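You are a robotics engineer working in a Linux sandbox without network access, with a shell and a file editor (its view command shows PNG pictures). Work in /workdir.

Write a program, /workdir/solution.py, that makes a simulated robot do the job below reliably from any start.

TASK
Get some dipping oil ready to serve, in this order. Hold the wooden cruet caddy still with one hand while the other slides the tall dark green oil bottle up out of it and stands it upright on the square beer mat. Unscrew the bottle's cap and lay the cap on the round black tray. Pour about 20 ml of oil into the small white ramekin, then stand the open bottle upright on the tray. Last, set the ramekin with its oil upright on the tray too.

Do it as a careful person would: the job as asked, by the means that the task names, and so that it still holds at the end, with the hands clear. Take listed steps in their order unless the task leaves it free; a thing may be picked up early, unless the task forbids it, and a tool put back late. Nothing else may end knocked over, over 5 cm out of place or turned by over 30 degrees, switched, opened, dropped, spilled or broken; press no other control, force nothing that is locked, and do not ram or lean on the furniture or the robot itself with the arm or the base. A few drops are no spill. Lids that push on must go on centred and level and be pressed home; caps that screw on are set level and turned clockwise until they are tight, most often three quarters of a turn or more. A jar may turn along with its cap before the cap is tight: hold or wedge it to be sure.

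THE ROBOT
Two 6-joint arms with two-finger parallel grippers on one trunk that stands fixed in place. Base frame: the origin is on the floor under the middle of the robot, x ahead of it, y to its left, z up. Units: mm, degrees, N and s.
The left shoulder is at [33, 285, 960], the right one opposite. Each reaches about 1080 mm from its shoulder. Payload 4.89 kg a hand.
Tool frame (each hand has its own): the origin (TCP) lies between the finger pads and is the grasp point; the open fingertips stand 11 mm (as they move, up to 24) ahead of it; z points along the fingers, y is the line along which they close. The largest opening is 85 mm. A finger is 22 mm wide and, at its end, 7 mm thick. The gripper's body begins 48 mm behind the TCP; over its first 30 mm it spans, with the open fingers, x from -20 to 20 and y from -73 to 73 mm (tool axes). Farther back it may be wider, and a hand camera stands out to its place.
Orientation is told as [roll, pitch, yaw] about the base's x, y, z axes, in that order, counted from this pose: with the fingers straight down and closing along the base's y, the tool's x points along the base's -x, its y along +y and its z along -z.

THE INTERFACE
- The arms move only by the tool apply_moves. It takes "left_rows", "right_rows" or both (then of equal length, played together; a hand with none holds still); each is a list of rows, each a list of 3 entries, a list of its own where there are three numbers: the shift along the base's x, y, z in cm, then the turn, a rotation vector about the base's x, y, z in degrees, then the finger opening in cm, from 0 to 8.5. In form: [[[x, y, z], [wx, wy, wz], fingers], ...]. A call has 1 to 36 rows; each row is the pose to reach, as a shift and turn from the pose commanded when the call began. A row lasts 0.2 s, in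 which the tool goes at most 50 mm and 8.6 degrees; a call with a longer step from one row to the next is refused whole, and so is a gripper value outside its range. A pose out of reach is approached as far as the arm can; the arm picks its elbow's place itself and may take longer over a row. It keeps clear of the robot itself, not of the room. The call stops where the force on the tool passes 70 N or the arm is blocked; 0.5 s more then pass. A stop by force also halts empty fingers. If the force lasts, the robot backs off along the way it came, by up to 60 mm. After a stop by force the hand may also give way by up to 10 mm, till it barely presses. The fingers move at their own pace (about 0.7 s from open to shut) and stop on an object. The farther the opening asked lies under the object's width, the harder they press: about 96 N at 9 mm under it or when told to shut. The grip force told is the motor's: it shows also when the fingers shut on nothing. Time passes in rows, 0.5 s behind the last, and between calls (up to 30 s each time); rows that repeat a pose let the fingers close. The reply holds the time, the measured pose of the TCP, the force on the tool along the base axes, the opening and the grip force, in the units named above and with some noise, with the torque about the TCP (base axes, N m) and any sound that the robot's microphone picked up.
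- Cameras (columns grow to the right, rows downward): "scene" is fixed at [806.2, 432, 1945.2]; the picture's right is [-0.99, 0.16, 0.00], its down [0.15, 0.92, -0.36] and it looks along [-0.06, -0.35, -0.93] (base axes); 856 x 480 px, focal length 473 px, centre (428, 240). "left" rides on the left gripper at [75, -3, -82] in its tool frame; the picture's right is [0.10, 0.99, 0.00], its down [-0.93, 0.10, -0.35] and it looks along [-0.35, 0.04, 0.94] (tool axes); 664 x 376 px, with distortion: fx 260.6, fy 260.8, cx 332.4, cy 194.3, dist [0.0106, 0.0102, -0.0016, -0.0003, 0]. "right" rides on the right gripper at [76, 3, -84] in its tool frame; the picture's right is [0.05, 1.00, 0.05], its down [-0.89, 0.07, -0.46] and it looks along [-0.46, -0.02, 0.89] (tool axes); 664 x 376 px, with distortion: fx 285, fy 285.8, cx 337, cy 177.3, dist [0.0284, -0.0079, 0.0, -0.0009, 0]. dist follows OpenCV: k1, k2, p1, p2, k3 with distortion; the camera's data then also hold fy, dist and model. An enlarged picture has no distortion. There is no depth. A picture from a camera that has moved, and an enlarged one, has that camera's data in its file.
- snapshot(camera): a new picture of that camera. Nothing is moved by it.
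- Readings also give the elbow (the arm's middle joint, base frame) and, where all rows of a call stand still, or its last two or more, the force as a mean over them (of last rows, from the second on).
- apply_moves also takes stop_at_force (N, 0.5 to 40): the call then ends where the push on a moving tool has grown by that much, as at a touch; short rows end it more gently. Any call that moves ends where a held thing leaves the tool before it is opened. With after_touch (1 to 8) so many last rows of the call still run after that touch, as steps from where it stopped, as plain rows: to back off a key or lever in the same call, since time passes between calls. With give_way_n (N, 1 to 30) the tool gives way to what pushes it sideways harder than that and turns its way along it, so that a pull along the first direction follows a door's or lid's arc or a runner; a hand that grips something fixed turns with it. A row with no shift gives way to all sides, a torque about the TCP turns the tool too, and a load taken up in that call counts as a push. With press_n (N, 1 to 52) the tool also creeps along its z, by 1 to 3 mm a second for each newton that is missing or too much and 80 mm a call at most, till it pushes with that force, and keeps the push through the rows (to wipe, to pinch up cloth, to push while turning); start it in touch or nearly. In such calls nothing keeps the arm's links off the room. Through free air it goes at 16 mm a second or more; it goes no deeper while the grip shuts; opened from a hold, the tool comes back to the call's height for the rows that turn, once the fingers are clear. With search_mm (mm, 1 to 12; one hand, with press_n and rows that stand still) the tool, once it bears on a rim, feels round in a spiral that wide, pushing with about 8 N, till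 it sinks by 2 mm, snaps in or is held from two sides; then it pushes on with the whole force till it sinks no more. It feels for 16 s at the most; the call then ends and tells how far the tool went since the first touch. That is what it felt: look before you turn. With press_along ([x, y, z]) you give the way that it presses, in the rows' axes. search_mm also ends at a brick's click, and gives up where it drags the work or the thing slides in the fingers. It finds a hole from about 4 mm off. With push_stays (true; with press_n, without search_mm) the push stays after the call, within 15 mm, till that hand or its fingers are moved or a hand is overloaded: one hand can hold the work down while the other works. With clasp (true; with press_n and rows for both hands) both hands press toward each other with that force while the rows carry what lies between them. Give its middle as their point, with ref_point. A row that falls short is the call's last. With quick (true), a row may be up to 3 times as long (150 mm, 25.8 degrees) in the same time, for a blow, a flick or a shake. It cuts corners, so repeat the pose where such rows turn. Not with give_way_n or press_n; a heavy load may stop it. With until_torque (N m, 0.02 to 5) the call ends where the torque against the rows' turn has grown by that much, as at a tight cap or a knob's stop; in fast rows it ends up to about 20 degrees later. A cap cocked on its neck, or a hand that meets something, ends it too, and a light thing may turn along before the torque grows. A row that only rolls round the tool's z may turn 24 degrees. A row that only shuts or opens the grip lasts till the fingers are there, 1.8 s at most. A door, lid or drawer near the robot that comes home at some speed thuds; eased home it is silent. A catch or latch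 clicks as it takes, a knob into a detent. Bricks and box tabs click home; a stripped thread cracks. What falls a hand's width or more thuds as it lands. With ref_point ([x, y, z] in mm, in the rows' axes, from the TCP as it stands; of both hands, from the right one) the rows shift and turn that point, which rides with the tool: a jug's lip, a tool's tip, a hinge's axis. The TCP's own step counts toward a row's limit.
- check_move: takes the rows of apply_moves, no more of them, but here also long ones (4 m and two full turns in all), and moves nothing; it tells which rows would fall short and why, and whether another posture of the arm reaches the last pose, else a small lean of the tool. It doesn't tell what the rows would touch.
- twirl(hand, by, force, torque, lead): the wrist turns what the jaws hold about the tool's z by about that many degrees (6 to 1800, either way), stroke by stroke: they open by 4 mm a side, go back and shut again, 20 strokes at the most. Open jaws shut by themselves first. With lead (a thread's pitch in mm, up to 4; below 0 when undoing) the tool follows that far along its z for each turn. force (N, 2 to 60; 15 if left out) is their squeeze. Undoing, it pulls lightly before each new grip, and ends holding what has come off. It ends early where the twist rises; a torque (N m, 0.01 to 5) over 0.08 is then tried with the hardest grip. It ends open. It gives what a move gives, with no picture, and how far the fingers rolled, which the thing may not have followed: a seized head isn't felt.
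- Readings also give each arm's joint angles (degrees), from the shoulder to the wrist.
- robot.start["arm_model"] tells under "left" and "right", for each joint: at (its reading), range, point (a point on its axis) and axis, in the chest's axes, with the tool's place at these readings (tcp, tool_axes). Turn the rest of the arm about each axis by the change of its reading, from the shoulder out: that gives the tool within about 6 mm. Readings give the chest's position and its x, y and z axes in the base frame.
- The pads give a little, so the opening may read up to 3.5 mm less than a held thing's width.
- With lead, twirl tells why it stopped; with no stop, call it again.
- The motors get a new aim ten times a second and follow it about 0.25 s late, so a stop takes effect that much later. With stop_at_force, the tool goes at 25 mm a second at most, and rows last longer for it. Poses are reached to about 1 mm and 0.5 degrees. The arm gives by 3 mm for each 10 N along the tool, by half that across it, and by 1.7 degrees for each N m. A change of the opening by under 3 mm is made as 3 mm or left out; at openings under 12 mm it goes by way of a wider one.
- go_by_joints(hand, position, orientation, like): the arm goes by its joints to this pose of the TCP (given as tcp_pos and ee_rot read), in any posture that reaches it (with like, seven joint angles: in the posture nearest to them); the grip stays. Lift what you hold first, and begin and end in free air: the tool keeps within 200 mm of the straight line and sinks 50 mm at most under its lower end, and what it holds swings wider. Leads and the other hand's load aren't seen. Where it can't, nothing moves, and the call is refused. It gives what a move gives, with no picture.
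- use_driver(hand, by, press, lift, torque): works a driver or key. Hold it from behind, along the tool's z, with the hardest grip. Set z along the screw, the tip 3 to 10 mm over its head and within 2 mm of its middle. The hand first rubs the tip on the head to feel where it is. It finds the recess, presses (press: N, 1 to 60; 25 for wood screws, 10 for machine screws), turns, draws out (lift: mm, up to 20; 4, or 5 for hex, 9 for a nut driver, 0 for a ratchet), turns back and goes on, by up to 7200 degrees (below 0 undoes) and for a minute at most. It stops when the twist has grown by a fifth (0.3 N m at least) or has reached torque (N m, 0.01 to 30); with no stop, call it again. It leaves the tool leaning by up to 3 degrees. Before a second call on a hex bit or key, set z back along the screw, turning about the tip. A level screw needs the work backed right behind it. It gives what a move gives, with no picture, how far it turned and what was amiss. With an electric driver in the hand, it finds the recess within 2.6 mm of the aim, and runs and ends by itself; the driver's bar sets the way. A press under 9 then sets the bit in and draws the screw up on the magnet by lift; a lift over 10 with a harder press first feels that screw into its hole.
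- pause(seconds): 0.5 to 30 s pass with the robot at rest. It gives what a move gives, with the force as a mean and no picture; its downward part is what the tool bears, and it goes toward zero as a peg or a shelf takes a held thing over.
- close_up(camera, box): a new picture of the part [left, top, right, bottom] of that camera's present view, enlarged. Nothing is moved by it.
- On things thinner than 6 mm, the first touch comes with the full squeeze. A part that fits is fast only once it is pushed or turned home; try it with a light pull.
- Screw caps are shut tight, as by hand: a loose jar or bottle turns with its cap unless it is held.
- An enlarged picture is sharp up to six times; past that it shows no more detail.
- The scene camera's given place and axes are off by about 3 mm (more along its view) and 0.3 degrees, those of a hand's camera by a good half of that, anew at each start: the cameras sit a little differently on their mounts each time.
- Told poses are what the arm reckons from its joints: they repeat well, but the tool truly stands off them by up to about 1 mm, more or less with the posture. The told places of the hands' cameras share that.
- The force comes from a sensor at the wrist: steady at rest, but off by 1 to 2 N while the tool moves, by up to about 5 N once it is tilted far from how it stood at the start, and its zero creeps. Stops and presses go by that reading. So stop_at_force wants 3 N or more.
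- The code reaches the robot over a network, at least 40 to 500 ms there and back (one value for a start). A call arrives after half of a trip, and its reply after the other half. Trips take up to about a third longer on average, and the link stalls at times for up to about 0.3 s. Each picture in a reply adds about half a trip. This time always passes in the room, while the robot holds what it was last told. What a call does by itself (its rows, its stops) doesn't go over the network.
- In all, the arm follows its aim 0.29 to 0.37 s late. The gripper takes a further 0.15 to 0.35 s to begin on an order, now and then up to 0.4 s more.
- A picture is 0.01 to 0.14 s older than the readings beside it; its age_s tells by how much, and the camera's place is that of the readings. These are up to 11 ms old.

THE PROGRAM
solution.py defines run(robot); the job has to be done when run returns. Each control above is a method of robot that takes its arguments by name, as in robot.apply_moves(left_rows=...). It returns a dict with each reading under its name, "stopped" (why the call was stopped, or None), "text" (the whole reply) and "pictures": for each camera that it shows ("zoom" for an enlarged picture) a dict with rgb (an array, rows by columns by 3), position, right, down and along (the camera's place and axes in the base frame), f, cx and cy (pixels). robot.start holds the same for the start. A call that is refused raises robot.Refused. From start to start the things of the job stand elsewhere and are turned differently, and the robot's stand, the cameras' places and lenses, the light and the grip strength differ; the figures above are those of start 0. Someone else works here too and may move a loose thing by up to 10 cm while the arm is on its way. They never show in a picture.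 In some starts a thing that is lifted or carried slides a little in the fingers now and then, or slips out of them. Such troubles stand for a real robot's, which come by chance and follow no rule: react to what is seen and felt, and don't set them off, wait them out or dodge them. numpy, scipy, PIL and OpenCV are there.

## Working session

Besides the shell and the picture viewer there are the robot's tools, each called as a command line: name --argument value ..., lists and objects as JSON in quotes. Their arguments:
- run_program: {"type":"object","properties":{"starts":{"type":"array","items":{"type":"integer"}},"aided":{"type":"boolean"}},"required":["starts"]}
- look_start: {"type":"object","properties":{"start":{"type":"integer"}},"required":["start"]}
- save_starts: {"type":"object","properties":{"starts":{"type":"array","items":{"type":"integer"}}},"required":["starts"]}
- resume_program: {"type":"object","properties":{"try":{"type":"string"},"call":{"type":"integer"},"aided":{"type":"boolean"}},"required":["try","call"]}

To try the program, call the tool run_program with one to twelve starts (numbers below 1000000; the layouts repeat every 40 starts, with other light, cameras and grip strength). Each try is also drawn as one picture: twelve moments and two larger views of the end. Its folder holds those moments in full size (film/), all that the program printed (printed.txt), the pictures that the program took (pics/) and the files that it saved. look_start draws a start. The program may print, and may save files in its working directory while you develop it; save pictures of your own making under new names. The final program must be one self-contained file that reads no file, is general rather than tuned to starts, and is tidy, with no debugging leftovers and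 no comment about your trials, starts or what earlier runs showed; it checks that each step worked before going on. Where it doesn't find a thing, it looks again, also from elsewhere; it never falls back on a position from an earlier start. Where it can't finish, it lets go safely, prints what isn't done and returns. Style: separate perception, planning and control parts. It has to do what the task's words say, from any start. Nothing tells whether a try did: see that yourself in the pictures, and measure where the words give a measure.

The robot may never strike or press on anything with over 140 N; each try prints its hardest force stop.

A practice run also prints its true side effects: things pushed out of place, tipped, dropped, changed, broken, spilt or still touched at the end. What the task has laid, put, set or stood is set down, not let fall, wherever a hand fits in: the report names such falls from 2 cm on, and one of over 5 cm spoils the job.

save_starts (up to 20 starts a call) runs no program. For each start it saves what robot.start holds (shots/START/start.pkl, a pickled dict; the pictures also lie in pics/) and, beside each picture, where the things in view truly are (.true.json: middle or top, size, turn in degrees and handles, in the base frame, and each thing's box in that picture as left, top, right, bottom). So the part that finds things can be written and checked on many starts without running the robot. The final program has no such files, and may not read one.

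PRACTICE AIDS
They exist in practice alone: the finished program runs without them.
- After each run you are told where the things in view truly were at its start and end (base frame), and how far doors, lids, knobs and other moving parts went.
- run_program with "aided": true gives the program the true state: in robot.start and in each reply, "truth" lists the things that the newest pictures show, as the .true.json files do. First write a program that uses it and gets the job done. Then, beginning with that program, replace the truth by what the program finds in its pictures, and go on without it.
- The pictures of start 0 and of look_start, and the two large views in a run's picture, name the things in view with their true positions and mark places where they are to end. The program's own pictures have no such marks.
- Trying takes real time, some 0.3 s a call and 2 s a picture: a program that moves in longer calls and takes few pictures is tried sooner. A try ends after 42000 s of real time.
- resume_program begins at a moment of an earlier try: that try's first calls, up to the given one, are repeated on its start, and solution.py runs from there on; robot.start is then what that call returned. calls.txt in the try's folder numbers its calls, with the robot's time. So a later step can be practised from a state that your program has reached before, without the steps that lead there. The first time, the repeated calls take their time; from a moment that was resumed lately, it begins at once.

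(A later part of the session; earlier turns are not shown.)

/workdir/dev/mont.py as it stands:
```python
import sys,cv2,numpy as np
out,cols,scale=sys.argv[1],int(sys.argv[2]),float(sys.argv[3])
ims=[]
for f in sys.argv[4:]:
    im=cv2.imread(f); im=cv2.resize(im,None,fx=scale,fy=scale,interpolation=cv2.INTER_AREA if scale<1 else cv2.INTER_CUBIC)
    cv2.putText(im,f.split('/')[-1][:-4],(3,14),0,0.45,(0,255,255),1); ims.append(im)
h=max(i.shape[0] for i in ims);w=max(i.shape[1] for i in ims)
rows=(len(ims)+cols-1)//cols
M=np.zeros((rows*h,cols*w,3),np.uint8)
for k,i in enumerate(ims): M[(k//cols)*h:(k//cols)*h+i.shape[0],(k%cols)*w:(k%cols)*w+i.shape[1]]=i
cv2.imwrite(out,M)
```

```bash
cd /workdir && cat parts/10_see.py
```

```text
# =============================================================================
# Perception
# =============================================================================

class View:
    """A picture with the camera that took it."""

    def __init__(self, camera, picture):
        self.camera = camera
        self.rgb = np.asarray(picture["rgb"])
        self.size = np.array(self.rgb.shape[1::-1])
        axes = np.column_stack([picture["right"], picture["down"], picture["along"]])
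        self.pose = frame(picture["position"], Rotation.from_matrix(axes).as_matrix())
        self.focal = np.array([picture["f"], picture.get("fy", picture["f"])], float)
        self.centre = np.array([picture["cx"], picture["cy"]], float) - 0.5
        self.distortion = picture.get("dist")

    @property
    def eye(self):
        return origin(self.pose)

    def project(self, points):
        """Pixel coordinates and depths of points."""
        local = (np.asarray(points, float) - self.eye) @ self.pose[:3, :3]
        xy = local[..., :2] / np.maximum(local[..., 2:], 1.0)
        if self.distortion is not None:
            k1, k2, p1, p2, k3 = self.distortion
            x, y = np.moveaxis(np.clip(xy, -1.5, 1.5), -1, 0)
            r2 = x * x + y * y
            xy = xy * (1 + r2 * (k1 + r2 * (k2 + r2 * k3)))[..., None] + np.stack(
                [2 * p1 * x * y + p2 * (r2 + 2 * x * x), p1 * (r2 + 2 * y * y) + 2 * p2 * x * y], -1)
        return xy * self.focal + self.centre, local[..., 2]

    def pixels_per_mm(self, point):
        return self.focal[0] / max(self.project(point)[1], 40.0)

    def log_colour(self, shrink=1.0, blur=1.0):
        """The picture in logarithms, where shade and colour cast only add a constant."""
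        rgb = self.rgb.astype(np.float32)
        if shrink < 1.0:
            rgb = cv2.resize(rgb, None, fx=shrink, fy=shrink, interpolation=cv2.INTER_AREA)
        return np.log(cv2.GaussianBlur(rgb, (0, 0), blur) + 12.0)

    def nearness(self, balls):
        """For each pixel, 1 / the distance of the nearest of the balls (x, y, z, radius) that it shows."""
        image = np.zeros(self.rgb.shape[:2], np.float32)
        balls = balls[self.project(balls[:, :3])[1] > balls[:, 3] + 5.0]
        sight, distances = unit(balls[:, :3] - self.eye), norm(balls[:, :3] - self.eye)
        across = unit(np.cross(sight, self.pose[:3, 1]))
        circle = heading(np.arange(0, 360, 30))[:, :2] @ np.stack([across, np.cross(sight, across)], 1)
        corners = np.clip(self.project(balls[:, None, :3] + balls[:, None, 3:] * circle)[0], -2e4, 2e4)
        for index in np.argsort(-distances):
            cv2.fillConvexPoly(image, corners[index].round().astype(np.int32), 1 / distances[index])
        return cv2.dilate(image, np.ones((3, 3), np.uint8))

    def shows(self, points, nearness):
        """Which of the points are in the picture, with nothing nearer in front of them."""
        return sample(nearness, self.project(points)[0], 1) * (norm(points - self.eye) + 20.0) < 1


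def sample(image, uv, outside=None):
    """Bilinear samples of an image; beyond its border they repeat it, or take the value given."""
    flat = uv.reshape(-1, 2).astype(np.float32)
    padded = np.resize(flat, (len(flat) // 1024 + 1, 1024, 2))
    border = cv2.BORDER_REPLICATE if outside is None else cv2.BORDER_CONSTANT
    values = cv2.remap(image.astype(np.float32, copy=False), padded, None, cv2.INTER_LINEAR,
                       borderMode=border, borderValue=(outside or 0,) * 4)
    return values.reshape((-1,) + image.shape[2:])[:len(flat)].reshape(uv.shape[:-1] + image.shape[2:])


# How the inner side of an edge differs from the outer one, as weights of log red, green and blue.
WHITER, LIGHTER, DARKER, GREYER, WARMER, UNLIKE = range(6)
CONTRASTS = np.array([(0, .4, .6), (.6, .4, 0), (-.6, -.2, -.2), (-1.3, .1, .7),
                      (1.3, .5, -1.5), (.4, .3, .3)], np.float32)


class Outline:
    """The edges by which a thing is recognised.

    Each is a point and a direction on a rod; the edge is that rod's right-hand
    silhouette.  It shows when the line of sight has a positive share along its facing.
    The roughness is how far the edges that a picture shows may lie off on the whole;
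    the chance is the share of them that mere grain may seem to have.
    """

    def __init__(self, *pieces, roughness=0.3, chance=0.3):
        self.roughness, self.chance = roughness, chance
        columns = [np.concatenate(column) for column in zip(*pieces)]
        self.points, self.tangents, self.radii, self.kinds, self.facings = columns
        self.middle = (self.points.min(0) + self.points.max(0)) / 2

    @staticmethod
    def piece(curve, kind, radius=0.0, facing=(0, 0, 0)):
        points, tangents = curve
        return (points, tangents, np.broadcast_to(radius, len(points)),
                np.full(len(points), kind), np.broadcast_to(facing, points.shape))

    @staticmethod
    def rod(curve, kind, radius):
        return [Outline.piece((curve[0], sign * curve[1]), kind, radius) for sign in (1, -1)]

    def about(self, point):
        """The same outline in a frame whose origin is that point."""
        return Outline((self.points - point, self.tangents, self.radii, self.kinds, self.facings),
                       roughness=self.roughness, chance=self.chance)

    def seen(self, view, pose):
        """Edge points, their pixels, outward pixel normals, and which of them show."""
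        centres = transform(pose, self.points)
        sight = unit(centres - view.eye)
        tangents = unit(rotate(pose, self.tangents))
        outward = np.cross(sight, tangents)
        points = centres + self.radii[:, None] * unit(outward)
        uv, depth = view.project(points)
        along = unit(view.project(points + tangents)[0] - uv)
        shows = ((np.sum(rotate(pose, self.facings) * sight, -1) >= 0)
                 & (norm(outward) > 0.22) & (depth > 30.0))
        return points, uv, np.stack([-along[..., 1], along[..., 0]], -1), shows


def radial(curve):
    return unit(curve[0] * (1, 1, 0))


def ramekin_outline():
    rim = ring(RAMEKIN_RADIUS - RAMEKIN_BEAD, RAMEKIN_HEIGHT - RAMEKIN_BEAD, 56)
    foot = ring(40.2, 3.0, 40)
    return Outline(Outline.piece(rim, WHITER, RAMEKIN_BEAD, radial(rim) - 0.06 * EZ),
                   Outline.piece((rim[0][::2], -rim[1][::2]), UNLIKE, RAMEKIN_BEAD, -radial(rim)[::2]),
                   Outline.piece(foot, WHITER, 3.0, -radial(foot) + 0.1 * EZ))


def mat_outline():
    corners = np.array(rectangle(MAT_HALF, MAT_HALF, MAT_THICKNESS))
    return Outline(*[Outline.piece(resample([0.88 * a + 0.12 * b, 0.12 * a + 0.88 * b], 6.0), WHITER)
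                     for a, b in zip(corners[:-1], corners[1:])])


def tray_outline():
    return Outline(Outline.piece(ring(TRAY_RADIUS - 2.0, TRAY_RIM - 2.0, 72), GREYER, 2.0), roughness=2.0)


def caddy_outline():
    pieces = Outline.rod(resample(handle_curve(), 22.0), WARMER, ROD_RADIUS)
    inner = resample(rectangle(*(CADDY_HALF - CADDY_BOARD), CADDY_WALL - 1.0)[::-1], 19.0)
    outer = resample(rectangle(*CADDY_HALF, CADDY_WALL - 1.0), 20.5)
    return Outline(*pieces, Outline.piece(inner, LIGHTER),
                   Outline.piece(outer, UNLIKE, facing=np.cross(outer[1], EZ)), roughness=1.0)


def bottle_outline(capped, lowest=0.0):
    """The bottle from a height up: a caddy hides what is below its wall."""
    axis = resample([(lowest + 10.0) * EZ, 284.0 * EZ], 9.0)
    pieces = Outline.rod(axis, DARKER, np.interp(axis[0][:, 2], *BOTTLE_PROFILE.T))
    if capped:
        top = ring(CAP_RADIUS - 0.3, CAP_TOP, 16)
        pieces += Outline.rod(resample([297.0 * EZ, 314.0 * EZ], 5.0), UNLIKE, CAP_RADIUS)
        pieces += [Outline.piece(top, UNLIKE, facing=facing) for facing in (-EZ, -radial(top))]
    else:
        lip, along = ring(11.0, BOTTLE_HEIGHT, 16)
        pieces += Outline.rod(resample([288.5 * EZ, 292.5 * EZ], 1.0), WHITER, COLLAR_RADIUS)
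        pieces += [Outline.piece(ring(10.3, BOTTLE_HEIGHT, 28), DARKER, facing=-EZ),
                   Outline.piece((lip, -along), DARKER, facing=EZ - 0.5 * unit(lip * (1, 1, 0)))]
    if not lowest:
        foot = ring(26.5, 1.0, 20)
        pieces.append(Outline.piece(foot, DARKER, facing=-radial(foot)))
    return Outline(*pieces, roughness=0.8)


def cap_outline():
    return Outline(Outline.piece(ring(CAP_RADIUS - 0.2, CAP_HEIGHT, 28), UNLIKE),
                   *Outline.rod(resample([3.0 * EZ, 20.0 * EZ], 4.0), UNLIKE, CAP_RADIUS), chance=0.52)


OUTLINES = {"ramekin": ramekin_outline(), "mat": mat_outline(), "tray": tray_outline(),
            "caddy": caddy_outline(), "cap": cap_outline()}
SEARCH_STEP, SEARCH_TILE, DIRECTIONS = 4.0, 60.0, 24
PULL_REACHES = (7.0, 5.0, 4.0, 3.0, 2.0, 2.0)
SLIDING = np.array([5.0, 18.0, 5.0])    # how far a thing may well shift (x, z) and turn (Y) between the fingers
PLAY = np.array([1.0, 1.0, 0.15])       # and how far it may be off without having slid
IN_VIEW = 0.35      # the least share of an outline that has to show


def edge_agreement(colour, kind, normals, at=None, faint=0.02):
    """How well the gradient of one contrast fits outward normals: 0 .. 1, at pixels or everywhere."""
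    channel = colour @ CONTRASTS[kind]
    slope = np.dstack([cv2.Sobel(channel, cv2.CV_32F, *order, scale=-1 / 8) for order in ((1, 0), (0, 1))])
    if at is not None:
        slope = sample(slope, at)
    slope /= np.sqrt(np.sum(slope * slope, -1, keepdims=True) + np.float32(faint ** 2))
    cosine = slope @ normals.T.astype(np.float32) if at is None else np.sum(slope * normals, -1)
    square = np.square(cosine if kind == UNLIKE else np.maximum(cosine, 0))
    return square * square


def nudge(pose, freedom, amounts):
    """A pose changed in its own frame: shifted (x, y, z), turned (X, Y, Z) or widened (s)."""
    for letter, amount in zip(freedom, amounts):
        if letter == "s":
            pose = pose @ np.diag([1 + amount / 100, 1 + amount / 100, 1, 1])
        else:
            axis = np.eye(3)["xyz".index(letter.lower())]
            pose = pose @ (slide(axis, amount) if letter.islower() else turn(axis, amount))
    return pose


def nearest_edges(colour, outline, uv, normals, reach):
    """For each edge of an outline: how many pixels outward the picture's edge lies, and its strength."""
    offsets = np.linspace(-reach, reach, 33)
    profile = np.exp(sample(colour, uv[:, None] + offsets[:, None] * normals[:, None]))
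    profile /= profile.mean(1, keepdims=True)
    slope = -np.gradient(np.einsum("msc,mc->ms", profile, CONTRASTS[outline.kinds]), offsets, axis=1)
    slope = np.where(outline.kinds[:, None] == UNLIKE, np.abs(slope), slope)
    peaks = (slope[:, 1:-1] >= slope[:, :-2]) & (slope[:, 1:-1] > slope[:, 2:])
    merit = peaks * np.maximum(slope[:, 1:-1], 0) * (1 - 0.7 * (offsets[1:-1] / reach) ** 2)
    rows, peak = np.arange(len(uv)), merit.argmax(1) + 1
    before, top, after = (slope[rows, peak + k] for k in (-1, 0, 1))
    fraction = np.clip(0.5 * (after - before) / np.maximum(2 * top - before - after, 1e-6), -1, 1)
    return offsets[peak] + fraction * (offsets[1] - offsets[0]), merit.max(1)


@dataclass
class Sighting:
    """Where a camera saw a thing or, with no camera, where it is remembered."""
    pose: np.ndarray
    doubt: np.ndarray       # covariance of the position
    match: float = 0.6      # share of the edges in sight that were found
    in_sight: float = 1.0   # share of the outline that nothing hides
    camera: str = None
    chance: float = 0.3

    @property
    def merit(self):
        return (self.match - self.chance) * self.in_sight ** 0.5

    @property
    def convincing(self):
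        return self.in_sight > IN_VIEW and self.merit > 0.25


class Look:
    """An outline laid over a view near a pose; the balls may hide parts of it."""

    def __init__(self, view, outline, pose, balls):
        self.view, self.outline = view, outline
        middle = transform(pose, outline.middle[None])[0]
        self.distance, self.scale = norm(middle - view.eye), view.pixels_per_mm(middle)
        self.colour, self.nearness = view.log_colour(blur=max(0.7, 0.4 * self.scale)), view.nearness(balls)
        self.camera_doubt = 1.5 + 0.003 * self.distance
        self.shrink = min(1.0, 0.5 / self.scale)

    @cached_property
    def votes(self):
        """For each kind and direction of edge, a coarse map of where the view shows one; the last kind is blank."""
        colour = self.view.log_colour(self.shrink, 1.0)
        height, width = colour.shape[:2]
        mask = cv2.resize(self.nearness, (width, height), interpolation=cv2.INTER_NEAREST)[..., None] * self.distance < 1
        normals = heading(np.arange(DIRECTIONS) * 360.0 / DIRECTIONS)[:, :2]
        votes = np.zeros((len(CONTRASTS) + 1, DIRECTIONS, height + 2, width + 2), np.int8)
        for kind in np.unique(self.outline.kinds):
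            votes[kind, :, 1:-1, 1:-1] = np.moveaxis((edge_agreement(colour, kind, normals) - 0.2) * 100 * mask, -1, 0)
        return votes

    def scores(self, poses, steps=np.zeros((1, 2))):
        """The votes for the outline at each of the poses, shifted by each of the level steps."""
        points, uv, normal, shows = self.outline.seen(self.view, poses)
        if np.mean(np.all((uv > 0) & (uv < self.view.size), -1)) < 0.15:
            return np.zeros((len(poses), len(steps)), np.int32)
        height, width = self.votes.shape[2:]
        drift = np.stack([self.view.project(points + axis)[0] - uv for axis in (EX, EY)], -1) * self.shrink
        pixel = np.float32((uv + 0.5) * self.shrink + 1.0)[..., None] + np.float32(drift) @ np.float32(steps.T)
        direction = np.round(azimuth(normal) * DIRECTIONS / 360.0).astype(int) % DIRECTIONS
        layer = np.where(shows, self.outline.kinds, len(CONTRASTS)) * DIRECTIONS + direction
        index = (np.int32(layer[..., None]) * height + np.int32(np.clip(pixel[..., 1, :], 0, height - 1))) * width
        index += np.int32(np.clip(pixel[..., 0, :], 0, width - 1))
        return self.votes.take(index).sum(1, dtype=np.int32)

    def search(self, poses, reach, keep=3):
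        """The best matches among the poses, each shifted level by up to reach (x, y)."""
        reach, matches, found = np.broadcast_to(reach, 2), [], []
        steps = grid(*[spread(min(half, SEARCH_TILE / 2), SEARCH_STEP) for half in reach])
        for tile in grid(spread(reach[0], SEARCH_TILE), spread(reach[1], SEARCH_TILE)):
            total = self.scores(frame((*tile, 0)) @ poses, steps)
            which, step = np.unravel_index(total.argmax(), total.shape)
            matches.append((total.max(), frame((*tile + steps[step], 0)) @ poses[which]))
        for score, pose in sorted(matches, key=lambda match: -match[0]):
            if score > 0 and len(found) < keep and all(norm(origin(pose - other)) > 15.0 for other in found):
                found.append(pose)
        return found

    def pulls(self, pose, freedom, reach, offset=0.0):
        """For each edge: how far the view's edge lies outward, its weight, and how far the freedoms move it.

        Two more freedoms follow those named: the offset of the whole outline to the right and down, in mm.
        """
        points, uv, normals, shows = self.outline.seen(self.view, pose)
        moved = [self.outline.seen(self.view, nudge(pose, letter, [0.1]))[1] - uv for letter in freedom]
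        uv = uv + offset * self.scale
        gap, strength = nearest_edges(self.colour, self.outline, uv, normals, max(reach * self.scale, 2.0))
        weight = shows * self.view.shows(points, self.nearness) * np.minimum(strength / 0.03, 1.0)
        return gap / self.scale, weight, np.c_[np.einsum("kmc,mc->mk", moved, normals) / (0.1 * self.scale), normals]

    def tally(self, pose, offset=0.0):
        """Which edges face the camera, which of these nothing hides, and which of those the view has."""
        points, uv, normals, shows = self.outline.seen(self.view, pose)
        uv = uv + offset * self.scale
        gap, strength = nearest_edges(self.colour, self.outline, uv, normals, max(3.0 * self.scale, 2.5))
        agreement = np.zeros(len(uv))
        for kind in np.unique(self.outline.kinds):
            own = self.outline.kinds == kind
            agreement[own] = edge_agreement(self.colour, kind, normals[own], (uv + gap[:, None] * normals)[own], 0.012)
        visible = shows & self.view.shows(points, self.nearness)
        return shows, visible, visible & (strength > 0) & (np.abs(gap) < 0.5 + 1.2 * self.scale) & (agreement > 0.5)

    def refine(self, pose, freedom):
        """Pulls the outline onto the edges of the view."""
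        for reach in PULL_REACHES:
            gap, weight, slope = self.pulls(pose, freedom, reach)
            pose = nudge(pose, freedom, robust_step(gap, weight, slope[:, :-2], reach, np.full(len(freedom), 0.01)))
        shows, visible, found = self.tally(pose)
        slope = self.pulls(pose, "xyz" + freedom.strip("xyz"), 0.0)[2][found, :-2]
        slope /= (self.outline.roughness + 0.1 / self.scale) * max(shows.sum(), 1) ** 0.5
        doubt = np.linalg.inv(slope.T @ slope + 1e-4 * np.eye(slope.shape[1]))[:3, :3]
        doubt = pose[:3, :3] @ doubt @ pose[:3, :3].T + self.camera_doubt ** 2 * np.eye(3)
        return Sighting(pose, doubt, found.sum() / max(visible.sum(), 1), visible.sum() / max(shows.sum(), 1),
                        self.view.camera, self.outline.chance)

    def sight(self, poses, reach, freedom):
        """The best fit of the outline at the first of the poses or near any."""
        return max((self.refine(pose, freedom) for pose in (poses[0], *self.search(poses, reach))),
                   key=lambda fit: fit.merit)


def robust_step(gap, weight, slope, reach, stiffness, so_far=0.0):
    """The change that best closes most of the gaps, against springs that pull all changes back to nothing."""
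    change = np.zeros(len(stiffness))
    for _ in range(6):
        trusted = slope.T * weight / (1 + ((gap - slope @ change) / (0.35 * reach)) ** 2) ** 2
        change = np.linalg.solve(trusted @ slope + np.diag(stiffness), trusted @ gap - stiffness * so_far)
    return change


def settle_slide(looks, pose, guess, play):
    """Pulls a slide of about this play onto the edges of several looks; returns its merit, and the slide."""
    stiffness = (2.0 / np.r_[play, np.repeat([look.camera_doubt for look in looks], 2)]) ** 2
    amounts = np.r_[guess, np.zeros(2 * len(looks))]
    offsets = amounts[3:].reshape(-1, 2)
    for reach in PULL_REACHES:
        slid = nudge(pose, "xzY", amounts)
        gaps, weights, slopes = zip(*[look.pulls(slid, "xzY", reach, at) for look, at in zip(looks, offsets)])
        slope = np.c_[np.vstack(slopes)[:, :3], block_diag(*[part[:, 3:] for part in slopes])]
        amounts += robust_step(np.concatenate(gaps), np.concatenate(weights), slope, reach, stiffness, amounts)
    _, visible, found = np.hstack([look.tally(nudge(pose, "xzY", amounts), at) for look, at in zip(looks, offsets)])
    return found.sum() - 0.3 * visible.sum() - 0.15 * stiffness @ amounts ** 2, amounts[:3]


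def fit_slide(looks, pose):
    """How a thing has slid (x, z, Y) between fingers that close along its y, and how many more edges fit that way."""
    guesses = grid(spread(12.0, 4.0), np.arange(-48.0, 21.0, 4.0), spread(14.0, 1.2))
    poses = pose @ frame(guesses[:, :2] @ (EX, EZ)) @ turn(EY, guesses[:, 2])
    scores = sum(look.scores(poses)[:, 0] for look in looks) / 100 - 0.3 * norm(guesses / SLIDING) ** 2
    fits, guess = [], np.zeros(3)
    for _ in range(5):
        fits.append(settle_slide(looks, pose, guess, SLIDING))
        scores[norm((guesses - guess) / SLIDING) < 0.9] = -np.inf
        guess = guesses[scores.argmax()]
    merit, amounts = max(fits, key=lambda fit: fit[0])
    return amounts, merit - settle_slide(looks, pose, np.zeros(3), PLAY)[0]


def variants(name, pose):
    """The ways a thing can be turned where it stands, and what a fit may change about them."""
    if name == "caddy":
        return pose @ turn(EZ, np.arange(0.0, 180.0, 5.0)), "xyZ"
    if name == "mat":
        return pose @ turn(EZ, np.arange(0.0, 90.0, 7.5)), "xyZ"
    return pose[None], "xy"
```

```bash
cd /workdir && python dev/mont.py /tmp/a.png 1 1.5 shots/9/pics/000_scene.png shots/24/pics/000_scene.png && python dev/t18.py && python dev/mock.py 9 24
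```

```text
9 left body tray 2:m29@[ 972. -125.]y-40 | home 19:m46@[674. 312.]y10
9 left neck tray 7:m35@[895. -97.]y-50 | home 40:m46@[674. 312.]y20
9 left rim tray 25:m35@[ 907. -111.]y-40 | home 5:m39@[1118.  301.]y-30
9 left cap tray 8:m33@[922. -67.]y-40 | home 
9 right body tray 118:m50@[ 929. -135.]y30 | home -
9 right neck tray 249:m50@[1007. -153.]y20 | home -
9 right rim tray 1274:m46@[ 935. -208.]y40 | home -
9 right cap tray 481:m41@[887. -87.]y70 | home 
pour [1118.  301.] 0 -inf [] (np.float64(-491.3645145813215), np.float64(767.75))
pour (1040, 300) 3 38.0 [(20, 35, 1, 77)] (np.float64(-491.3645145813215), np.float64(767.75))
pour (980, 400) 18 45.0 [(30, 35, 1, 83), (50, 45, 1, 82)] (np.float64(-491.3645145813215), np.float64(767.75))
pour (850, 420) 63 45.0 [(30, 35, 1, 85), (50, 55, 1, 81)] (np.float64(-491.3645145813215), np.float64(767.75))
pour (1040, 150) 0 -inf [] (np.float64(-491.3645145813215), np.float64(767.75))
24 left body tray - | home 16:m48@[773. 353.]y10
24 left neck tray - | home 33:m48@[773. 353.]y10
24 left rim tray - | home 28:m44@[958. 338.]y-50
24 left cap tray - | home 
24 right body tray 110:m50@[ 949. -243.]y10 | home -
24 right neck tray 230:m50@[1020. -184.]y30 | home -
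24 right rim tray 756:m46@[1009. -225.]y40 | home -
24 right cap tray 217:m41@[ 936. -246.]y-10 | home 
pour [958. 338.] 41 45.0 [(20, 35, 1, 85), (40, 45, 1, 81)] (np.float64(-545.3492933736885), np.float64(755.5))
pour (1040, 300) 14 41.0 [(40, 35, 1, 79), (60, 45, 1, 78)] (np.float64(-545.3492933736885), np.float64(755.5))
pour (980, 400) 37 45.0 [(30, 35, 1, 84), (50, 45, 1, 80)] (np.float64(-545.3492933736885), np.float64(755.5))
pour (850, 420) 84 45.0 [(30, 35, 1, 85), (50, 55, 1, 83)] (np.float64(-545.3492933736885), np.float64(755.5))
pour (1040, 150) 2 35.0 [(20, 25, 1, 66)] (np.float64(-545.3492933736885), np.float64(755.5))
   slow route 3.9 left bottle [ 725. -256.  898. 1014.  258.  904.] [-10. -50.] [ 45.  67.  56. 183. 121.  16. -10.  67.  52. 166.  38. -36.] [20. 30.] [ 500. -222. 1227.] [ 728. -256.  777.]
   slow route 7.2 left bottle [671. 254. 892. 994. -78. 909.] [ 20. -30.] [ 14.  41. 121. 222. 121. -28.  18.  78.  32. 174.  79.  -5.] [12. 14.] [ 500. -222. 1227.] [659. 331. 798.]
 9 cpu22 sim279 R+cad(9) m45 lean0 L+bot(60) L-(35) L+bot(34) R-(31) HIGH66b L-(26) L+ram(8) L-(45) L+bot(26) watch(586,49,-174) 
     !!Trying to stand the bottle on the tray: the left hand finds no clear way L-(41) 
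     !!Not done: stand the bottle on the tray; set the ramekin on the tray
   slow route 8.2 right 0 [ 794.  104. 1009.  500. -234. 1227.] [115.  36.] [  15.   67.   14.   69.   39. -107.   -3.  -19.  103.  106.   73.  -35.] [11. 42.] [ 712.  337. 1055.] [773. 353. 749.]
   slow route 7.9 right 0 [ 794.  104. 1009.  500. -234. 1227.] [115.  36.] [  15.   67.   14.   69.   39. -107.   -3.  -19.  103.  106.   73.  -35.] [11. 42.] [ 712.  337. 1055.] [773. 353. 749.]
   slow route 7.6 right 0 [ 794.  104. 1009.  500. -234. 1227.] [115.  36.] [  15.   67.   14.   69.   39. -107.   -3.  -19.  103.  106.   73.  -35.] [11. 42.] [ 712.  337. 1055.] [773. 353. 749.]
   slow route 7.4 right 0 [ 794.  104. 1009.  500. -234. 1227.] [115.  36.] [  15.   67.   14.   69.   39. -107.   -3.  -19.  103.  106.   73.  -35.] [11. 42.] [ 712.  337. 1055.] [773. 353. 749.]
24 cpu143 sim60 SLIDE(70,-30) L+cad(48) R+cad(14) m42 lean0 L+bot(18) L-(44) SLIDE(67,29) SLIDE(67,29) 
     !!Trying to leave the caddy in its place: the right hand finds no clear way 
     !!Trying to unscrew the cap: the right hand finds no clear way SLIDE(67,29) SLIDE(67,29) 
     !!Trying to leave the caddy in its place: the right hand finds no clear way 
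     !!Trying to take the hands away: the right hand finds no clear way 
     !!Not done: unscrew the cap; lay the cap on the tray; pour the oil; stand the bottle on the tray; set the ramekin on the tray; leave the caddy in its place; take the hands away
```

View /tmp/a.png

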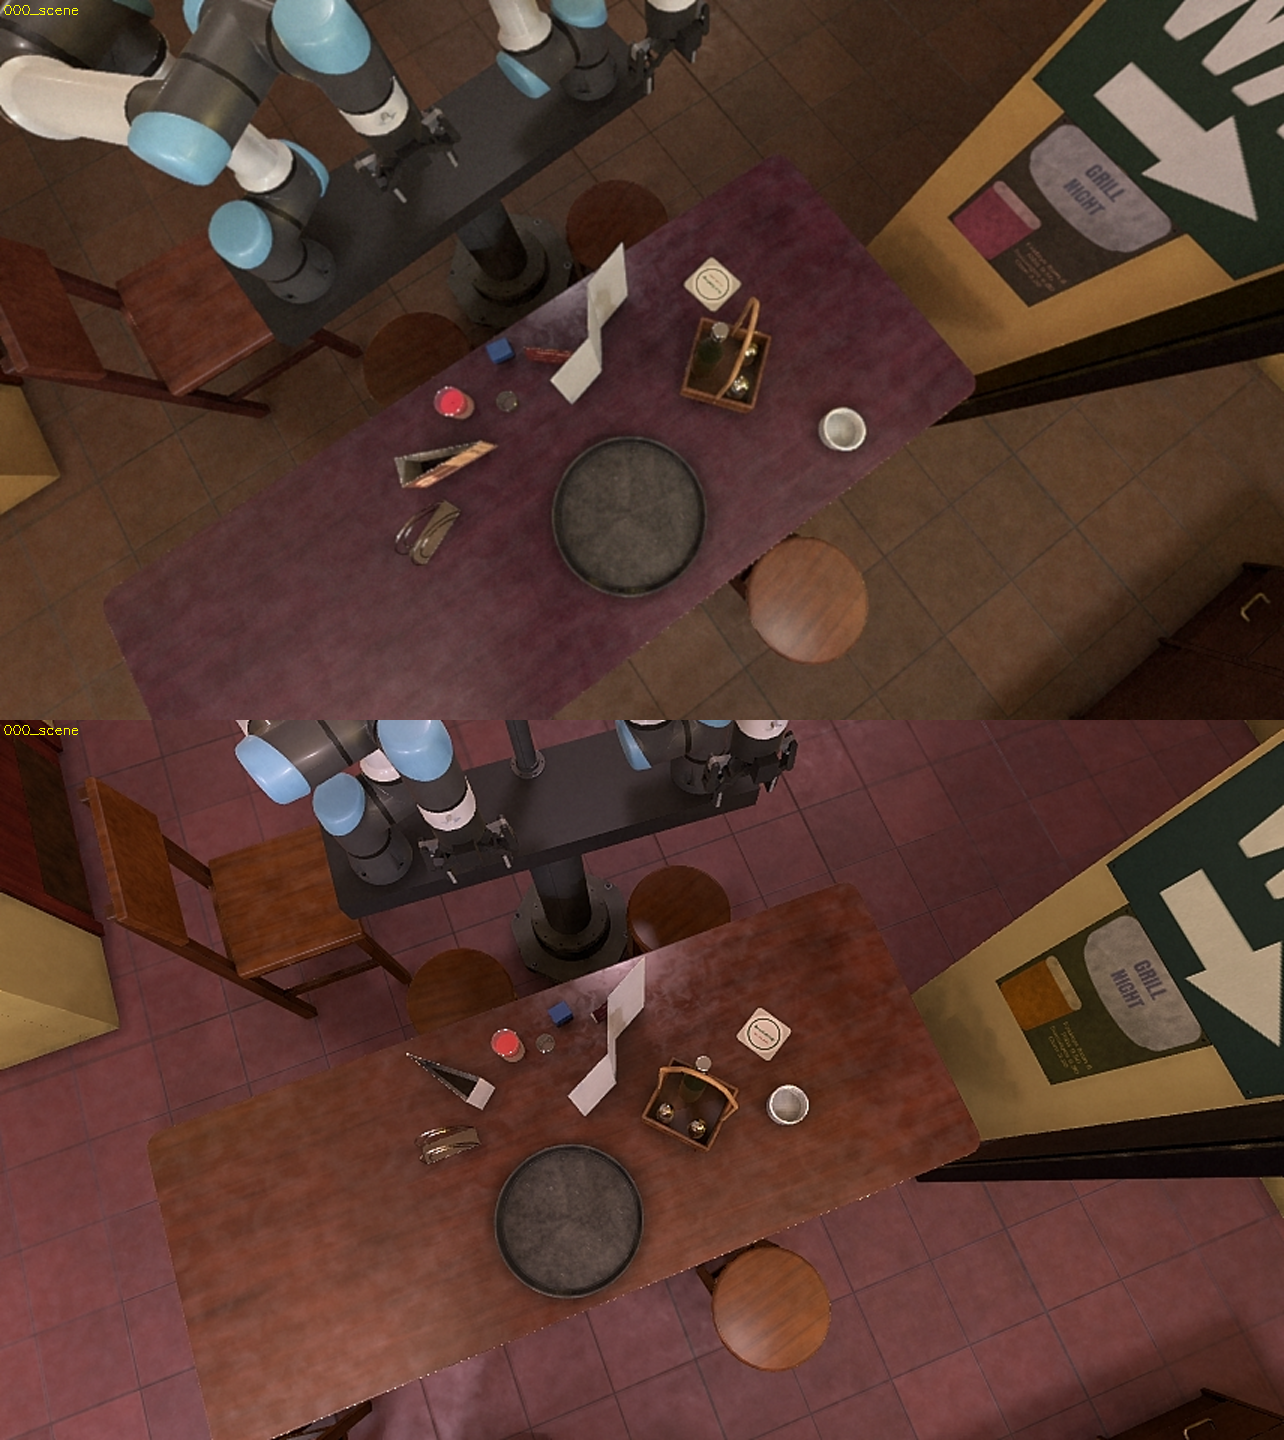

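```bash
cd /workdir && cat dev/build.sh && cat dev/hook.py && sh dev/build.sh final && wc -l solution.py && python -c "import solution"
```

```text
cd /workdir; cat parts/*.py > dev/sol.py
if [ "$1" = final ]; then cp dev/sol.py solution.py; else cat dev/sol.py dev/hook.py $@ > solution.py; fi


# ---------------- DEV HOOK (not part of the final program)
import pickle, traceback
np.set_printoptions(linewidth=250, precision=1, suppress=True)
_N = {'caddy': 'cruet caddy', 'mat': 'beer mat', 'tray': 'round tray', 'ramekin': 'ramekin', 'bottle': 'tall oil bottle', 'cap': 'lid'}
_T, _S = {}, {'n': 0}
_print = print
def _log(*a):
    with open('log.txt', 'a') as f: _print(*a, file=f)
def print(*a): _log('!!', *a); _print(f'#{_S["n"]}', *a)
def _mid(W, n): return transform(W.poses[n], np.array([[0, 0, {'bottle': 156.5, 'cap': 11, 'ramekin': 23, 'caddy': 192, 'tray': 11.5, 'mat': .8}[n]]]))[0]
def _err(W, n): return (_mid(W, n) - _T[_N[n]]['centre']) if _N[n] in _T and n in W.poses else ''
class _Spy:
    def __init__(s, r): s.r, s.start, s.Refused = r, r.start, r.Refused
    def __getattr__(s, k):
        def f(**a):
            r = getattr(s.r, k)(**a); _S['n'] += 1; W = _S['job'].world
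            for o in r.get('truth') or []:
                p = _T.get(o['name']); _T[o['name']] = o
                n = next((n for n in _N if _N[n] == o['name']), None)
                if p and 'centre' in p and not any(W.holder(q) for q in W.parts(n)) and (norm(np.subtract(p['centre'], o['centre'])) > 9 or abs(p.get('tilt', 0) - o.get('tilt', 0)) > 4):
                    print('MOVED', o['name'], np.array(p['centre']), 'by', np.subtract(o['centre'], p['centre']), 'tilt', o.get('tilt'))
            return r
        return f
def _wrap(cls, name):
    def deco(g):
        f = getattr(cls, name); setattr(cls, name, lambda *a, **k: g(f, *a, **k))
    return deco
@_wrap(Job, '__init__')
def _(f, self, robot): _S['job'] = self; f(self, robot)
@_wrap(Hands, 'call')
def _(f, self, control, **a):
    h = a.get('hand') or ('left' if 'left_rows' in a else 'right'); n = self.world.held.get(h, [None])[0]
    try: return f(self, control, **a)
    finally:
        r = self.reply; W = self.world
        extra = {k: v for k, v in r.items() if not k.startswith(('left_', 'right_', 'chest', 'time', 'text', 'truth', 'pict', 'stopped', 'left joints', 'right joints'))}
        e = _err(W, n) if n else ''
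        _log(_S['n'], r['time_s'], h[0], [q.name for q in traceback.extract_stack() if q.name not in ('_', '<lambda>', 'play', 'follow', 'trace')][-1], len(a.get(h + '_rows', [])), np.array(r[h + '_tcp_pos']), 'F', np.array(r[h + '_force']), 'M', r[h + '_moment'], 'w', r[h + '_grip_width'], (r['stopped'] or '')[:110], extra or '',
              f'{n} off {e @ W.poses[n][:3, :3]} tilt {angle_between(W.poses[n][:3, 2], EZ):.1f}/{_T.get(_N[n], {}).get("tilt")}' if len(e) else '')
@_wrap(Eyes, 'sighting')
def _(f, self, name, camera, *a, **k):
    r = f(self, name, camera, *a, **k); _S.setdefault('s', []).append(f'{camera[0]}#{_S["n"]}:' + (f'{r.match:.2f}/{r.in_sight:.2f}' if r else 'NONE')); return r
@_wrap(Eyes, 'locate')
def _(f, self, name, *a, **k):
    r = f(self, name, *a, **k); _log('  see', name, *_S.pop('s', []), len(r), self.world.position(name), 'err', _err(self.world, name), 'sd', np.sqrt(np.diag(self.doubts.get(name, ANYWHERE)))); return r
@_wrap(Eyes, 'look')
def _(f, self, camera, name, *a):
    r = f(self, camera, name, *a)
    if 'b' in _S: _S['b'].append((_S['n'], vars(r.view), self.screens(*self.world.parts(name))))
    return r
_fit_slide = fit_slide
def fit_slide(*a):
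    r = _S['fit'] = _fit_slide(*a); return r
@_wrap(Eyes, 'bottle_slide')
def _(f, self, hand, *a):
    W = self.world; _S['b'] = []; r = f(self, hand, *a); b = _S.pop('b'); T = _T.get(_N['bottle']); Lid = _T.get('lid'); a, m = _S.pop('fit', (None, 0))
    _log('  slide', hand[0], *[f'{w["camera"][0]}#{n}' for n, w, _ in b], a, f'{m:.2f}', 'SLID' if r is not None else '')
    if r is not None: print('slid', a, round(m))
    if _KEEP and m > 11: pickle.dump(dict(hand=hand, views=b, pose=W.poses['bottle'], grip=W.held[hand][1], capped=W.capped, lowest=110.0 * W.bottle_in_caddy(), truth=T, lid=Lid), open(f'slide{_S["n"]:03d}.pkl', 'wb'))
    return r
_KEEP = True
@_wrap(Dosing, 'note')
def _(f, self, oil):
    _log(f'  dash {self.tilt:.2f} x{self.rows} -> {oil:.1f}'); f(self, oil)
@_wrap(OilGauge, 'read')
def _(f, self):
    r = f(self); _log(f'  oil #{_S["n"]} {r:.1f}'); return r
@_wrap(Job, 'survey')
def _(f, self):
    f(self); W = self.world; _log('table', W.table_z, 'scene err', self.eyes.scene_error, 'clutter', len(W.clutter), 'tray', 350 * norm(W.poses['tray'][:3, 0]), _T.get('round tray', {}).get('size'), *[f'{n} {_err(W, n)}' for n in W.poses]); np.save('clutter.npy', W.clutter)
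    if _SURVEY_ONLY: raise StopIteration
@_wrap(Job, 'attempt')
def _(f, self, what, *a, **k):
    _log('==', what); return f(self, what, *a, **k)
_run = run
_SURVEY_ONLY = False
def run(robot):
    try: _run(_Spy(robot))
    except StopIteration: pass
2194 solution.py
```

run_program --starts '[110,112,102,116,105,121]'

```text
start 110: the program ran to its end; ended at 434 s after 234 calls; force stops 0; side effects: none; picture: runs/024_start110/film.png
truly, at the start (base frame, mm): cruet caddy middle [937.0, -128.0, 937.0], turned -64.0 degrees; tall oil bottle middle [913.0, -100.0, 909.0], turned -157.0 degrees; beer mat middle [1043.0, -368.0, 745.0], turned -153.0 degrees; round tray middle [839.0, 362.0, 757.0], turned 166.0 degrees; ramekin middle [707.0, -356.0, 768.0], turned 123.0 degrees
truly, at the end (base frame, mm): cruet caddy middle [938.0, -127.0, 937.0], turned -64.0 degrees; tall oil bottle middle [838.0, 268.0, 905.0], turned -123.0 degrees; beer mat middle [1043.0, -368.0, 745.0], turned -153.0 degrees; round tray middle [839.0, 362.0, 757.0], turned 166.0 degrees; ramekin middle [867.0, 383.0, 772.0], turned 171.0 degrees
truly, parts that move: menu left panel turns from 172 (shut) to 0 (open) degrees: 41 at the start, 41 to 41 on the way, 41 at the end; menu right panel turns from 172 (shut) to 0 (open) degrees: 43 at the start, 43 to 43 on the way, 43 at the end
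Done, with about 21 ml of oil in the ramekin.

start 112: the program ran to its end; ended at 364 s after 230 calls; force stops 0; side effects: none; picture: runs/024_start112/film.png
truly, at the start (base frame, mm): cruet caddy middle [885.0, -52.0, 936.0], turned -8.0 degrees; tall oil bottle middle [848.0, -42.0, 907.0], turned -35.0 degrees; beer mat middle [1060.0, -299.0, 744.0], turned 105.0 degrees; round tray middle [824.0, 248.0, 754.0], turned 66.0 degrees; ramekin middle [748.0, 8.0, 766.0], turned -161.0 degrees
truly, at the end (base frame, mm): cruet caddy middle [885.0, -53.0, 936.0], turned -7.0 degrees; tall oil bottle middle [824.0, 137.0, 903.0], turned -23.0 degrees; beer mat middle [1060.0, -299.0, 744.0], turned 105.0 degrees; round tray middle [824.0, 248.0, 754.0], turned 66.0 degrees; ramekin middle [745.0, 291.0, 770.0], turned -61.0 degrees
truly, parts that move: menu left panel turns from 172 (shut) to 0 (open) degrees: 41 at the start, 41 to 41 on the way, 41 at the end; menu right panel turns from 172 (shut) to 0 (open) degrees: 43 at the start, 43 to 43 on the way, 43 at the end
Done, with about 19 ml of oil in the ramekin.

start 102: the program ran to its end; ended at 507 s after 280 calls; force stops 0; side effects: none; picture: runs/024_start102/film.png
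truly, at the start (base frame, mm): cruet caddy middle [926.0, 371.0, 938.0], turned 38.0 degrees; tall oil bottle middle [901.0, 344.0, 909.0], turned 2.0 degrees; beer mat middle [842.0, 132.0, 746.0], turned -76.0 degrees; round tray middle [666.0, 760.0, 758.0], turned -16.0 degrees; ramekin middle [647.0, 305.0, 768.0], turned 104.0 degrees
truly, at the end (base frame, mm): cruet caddy middle [927.0, 368.0, 938.0], turned 39.0 degrees; tall oil bottle middle [720.0, 730.0, 906.0], turned 155.0 degrees; beer mat middle [842.0, 132.0, 746.0], turned -76.0 degrees; round tray middle [666.0, 760.0, 758.0], turned -16.0 degrees; ramekin middle [636.0, 664.0, 772.0], turned 125.0 degrees
truly, parts that move: menu left panel turns from 172 (shut) to 0 (open) degrees: 41 at the start, 41 to 41 on the way, 41 at the end; menu right panel turns from 172 (shut) to 0 (open) degrees: 43 at the start, 43 to 43 on the way, 43 at the end
Done, with about 20 ml of oil in the ramekin.

start 116: the program ran to its end; ended at 182 s after 76 calls; force stops 0; side effects: none; picture: runs/024_start116/film.png
truly, at the start (base frame, mm): cruet caddy middle [901.0, 187.0, 942.0], turned -99.0 degrees; tall oil bottle middle [899.0, 226.0, 913.0], turned 33.0 degrees; beer mat middle [1053.0, 49.0, 750.0], turned -8.0 degrees; round tray middle [764.0, 597.0, 762.0], turned -98.0 degrees; ramekin middle [626.0, 74.0, 772.0], turned 60.0 degrees
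truly, at the end (base frame, mm): cruet caddy middle [901.0, 186.0, 942.0], turned -100.0 degrees; tall oil bottle middle [1052.0, 47.0, 907.0], turned 85.0 degrees; beer mat middle [1053.0, 49.0, 750.0], turned -8.0 degrees; round tray middle [764.0, 597.0, 762.0], turned -98.0 degrees; ramekin middle [626.0, 74.0, 772.0], turned 60.0 degrees
truly, parts that move: menu left panel turns from 172 (shut) to 0 (open) degrees: 41 at the start, 41 to 41 on the way, 41 at the end; menu right panel turns from 172 (shut) to 0 (open) degrees: 43 at the start, 43 to 43 on the way, 43 at the end
Trying to unscrew the cap: no way was found to take the bottle
Trying to unscrew the cap: no way was found to take the bottle
Trying to unscrew the cap: no way was found to take the bottle
Trying to unscrew the cap: no way was found to take the bottle
Not done: unscrew the cap; lay the cap on the tray; pour the oil; stand the bottle on the tray; set the ramekin on the tray

start 105: the program ran to its end; ended at 418 s after 244 calls; force stops 0; side effects: none; picture: runs/024_start105/film.png
truly, at the start (base frame, mm): cruet caddy middle [1026.0, -34.0, 933.0], turned -26.0 degrees; tall oil bottle middle [993.0, -22.0, 905.0], turned 152.0 degrees; beer mat middle [945.0, -404.0, 741.0], turned 21.0 degrees; round tray middle [881.0, 295.0, 752.0], turned 91.0 degrees; ramekin middle [863.0, -191.0, 763.0], turned -89.0 degrees
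truly, at the end (base frame, mm): cruet caddy middle [1028.0, -30.0, 933.0], turned -26.0 degrees; tall oil bottle middle [811.0, 210.0, 901.0], turned 174.0 degrees; beer mat middle [945.0, -404.0, 741.0], turned 21.0 degrees; round tray middle [881.0, 295.0, 752.0], turned 91.0 degrees; ramekin middle [823.0, 366.0, 767.0], turned -48.0 degrees
truly, parts that move: menu right panel turns from 172 (shut) to 0 (open) degrees: 43 at the start, 43 to 43 on the way, 43 at the end; menu left panel turns from 172 (shut) to 0 (open) degrees: 41 at the start, 41 to 41 on the way, 41 at the end
Done, with about 20 ml of oil in the ramekin.

start 121: the program ran to its end; ended at 486 s after 241 calls; force stops 0; side effects: none; picture: runs/024_start121/film.png
truly, at the start (base frame, mm): cruet caddy middle [1033.0, -6.0, 945.0], turned 76.0 degrees; tall oil bottle middle [1022.0, -34.0, 917.0], turned 64.0 degrees; beer mat middle [889.0, -210.0, 753.0], turned -170.0 degrees; round tray middle [806.0, 303.0, 765.0], turned 107.0 degrees; ramekin middle [726.0, -241.0, 775.0], turned 74.0 degrees
truly, at the end (base frame, mm): cruet caddy middle [1033.0, -5.0, 945.0], turned 76.0 degrees; tall oil bottle middle [844.0, 193.0, 913.0], turned 17.0 degrees; beer mat middle [889.0, -210.0, 753.0], turned -170.0 degrees; round tray middle [806.0, 303.0, 765.0], turned 107.0 degrees; ramekin middle [846.0, 326.0, 780.0], turned 142.0 degrees
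truly, parts that move: menu left panel turns from 172 (shut) to 0 (open) degrees: 41 at the start, 41 to 41 on the way, 41 at the end; menu right panel turns from 172 (shut) to 0 (open) degrees: 43 at the start, 43 to 43 on the way, 43 at the end
Done, with about 19 ml of oil in the ramekin.
```

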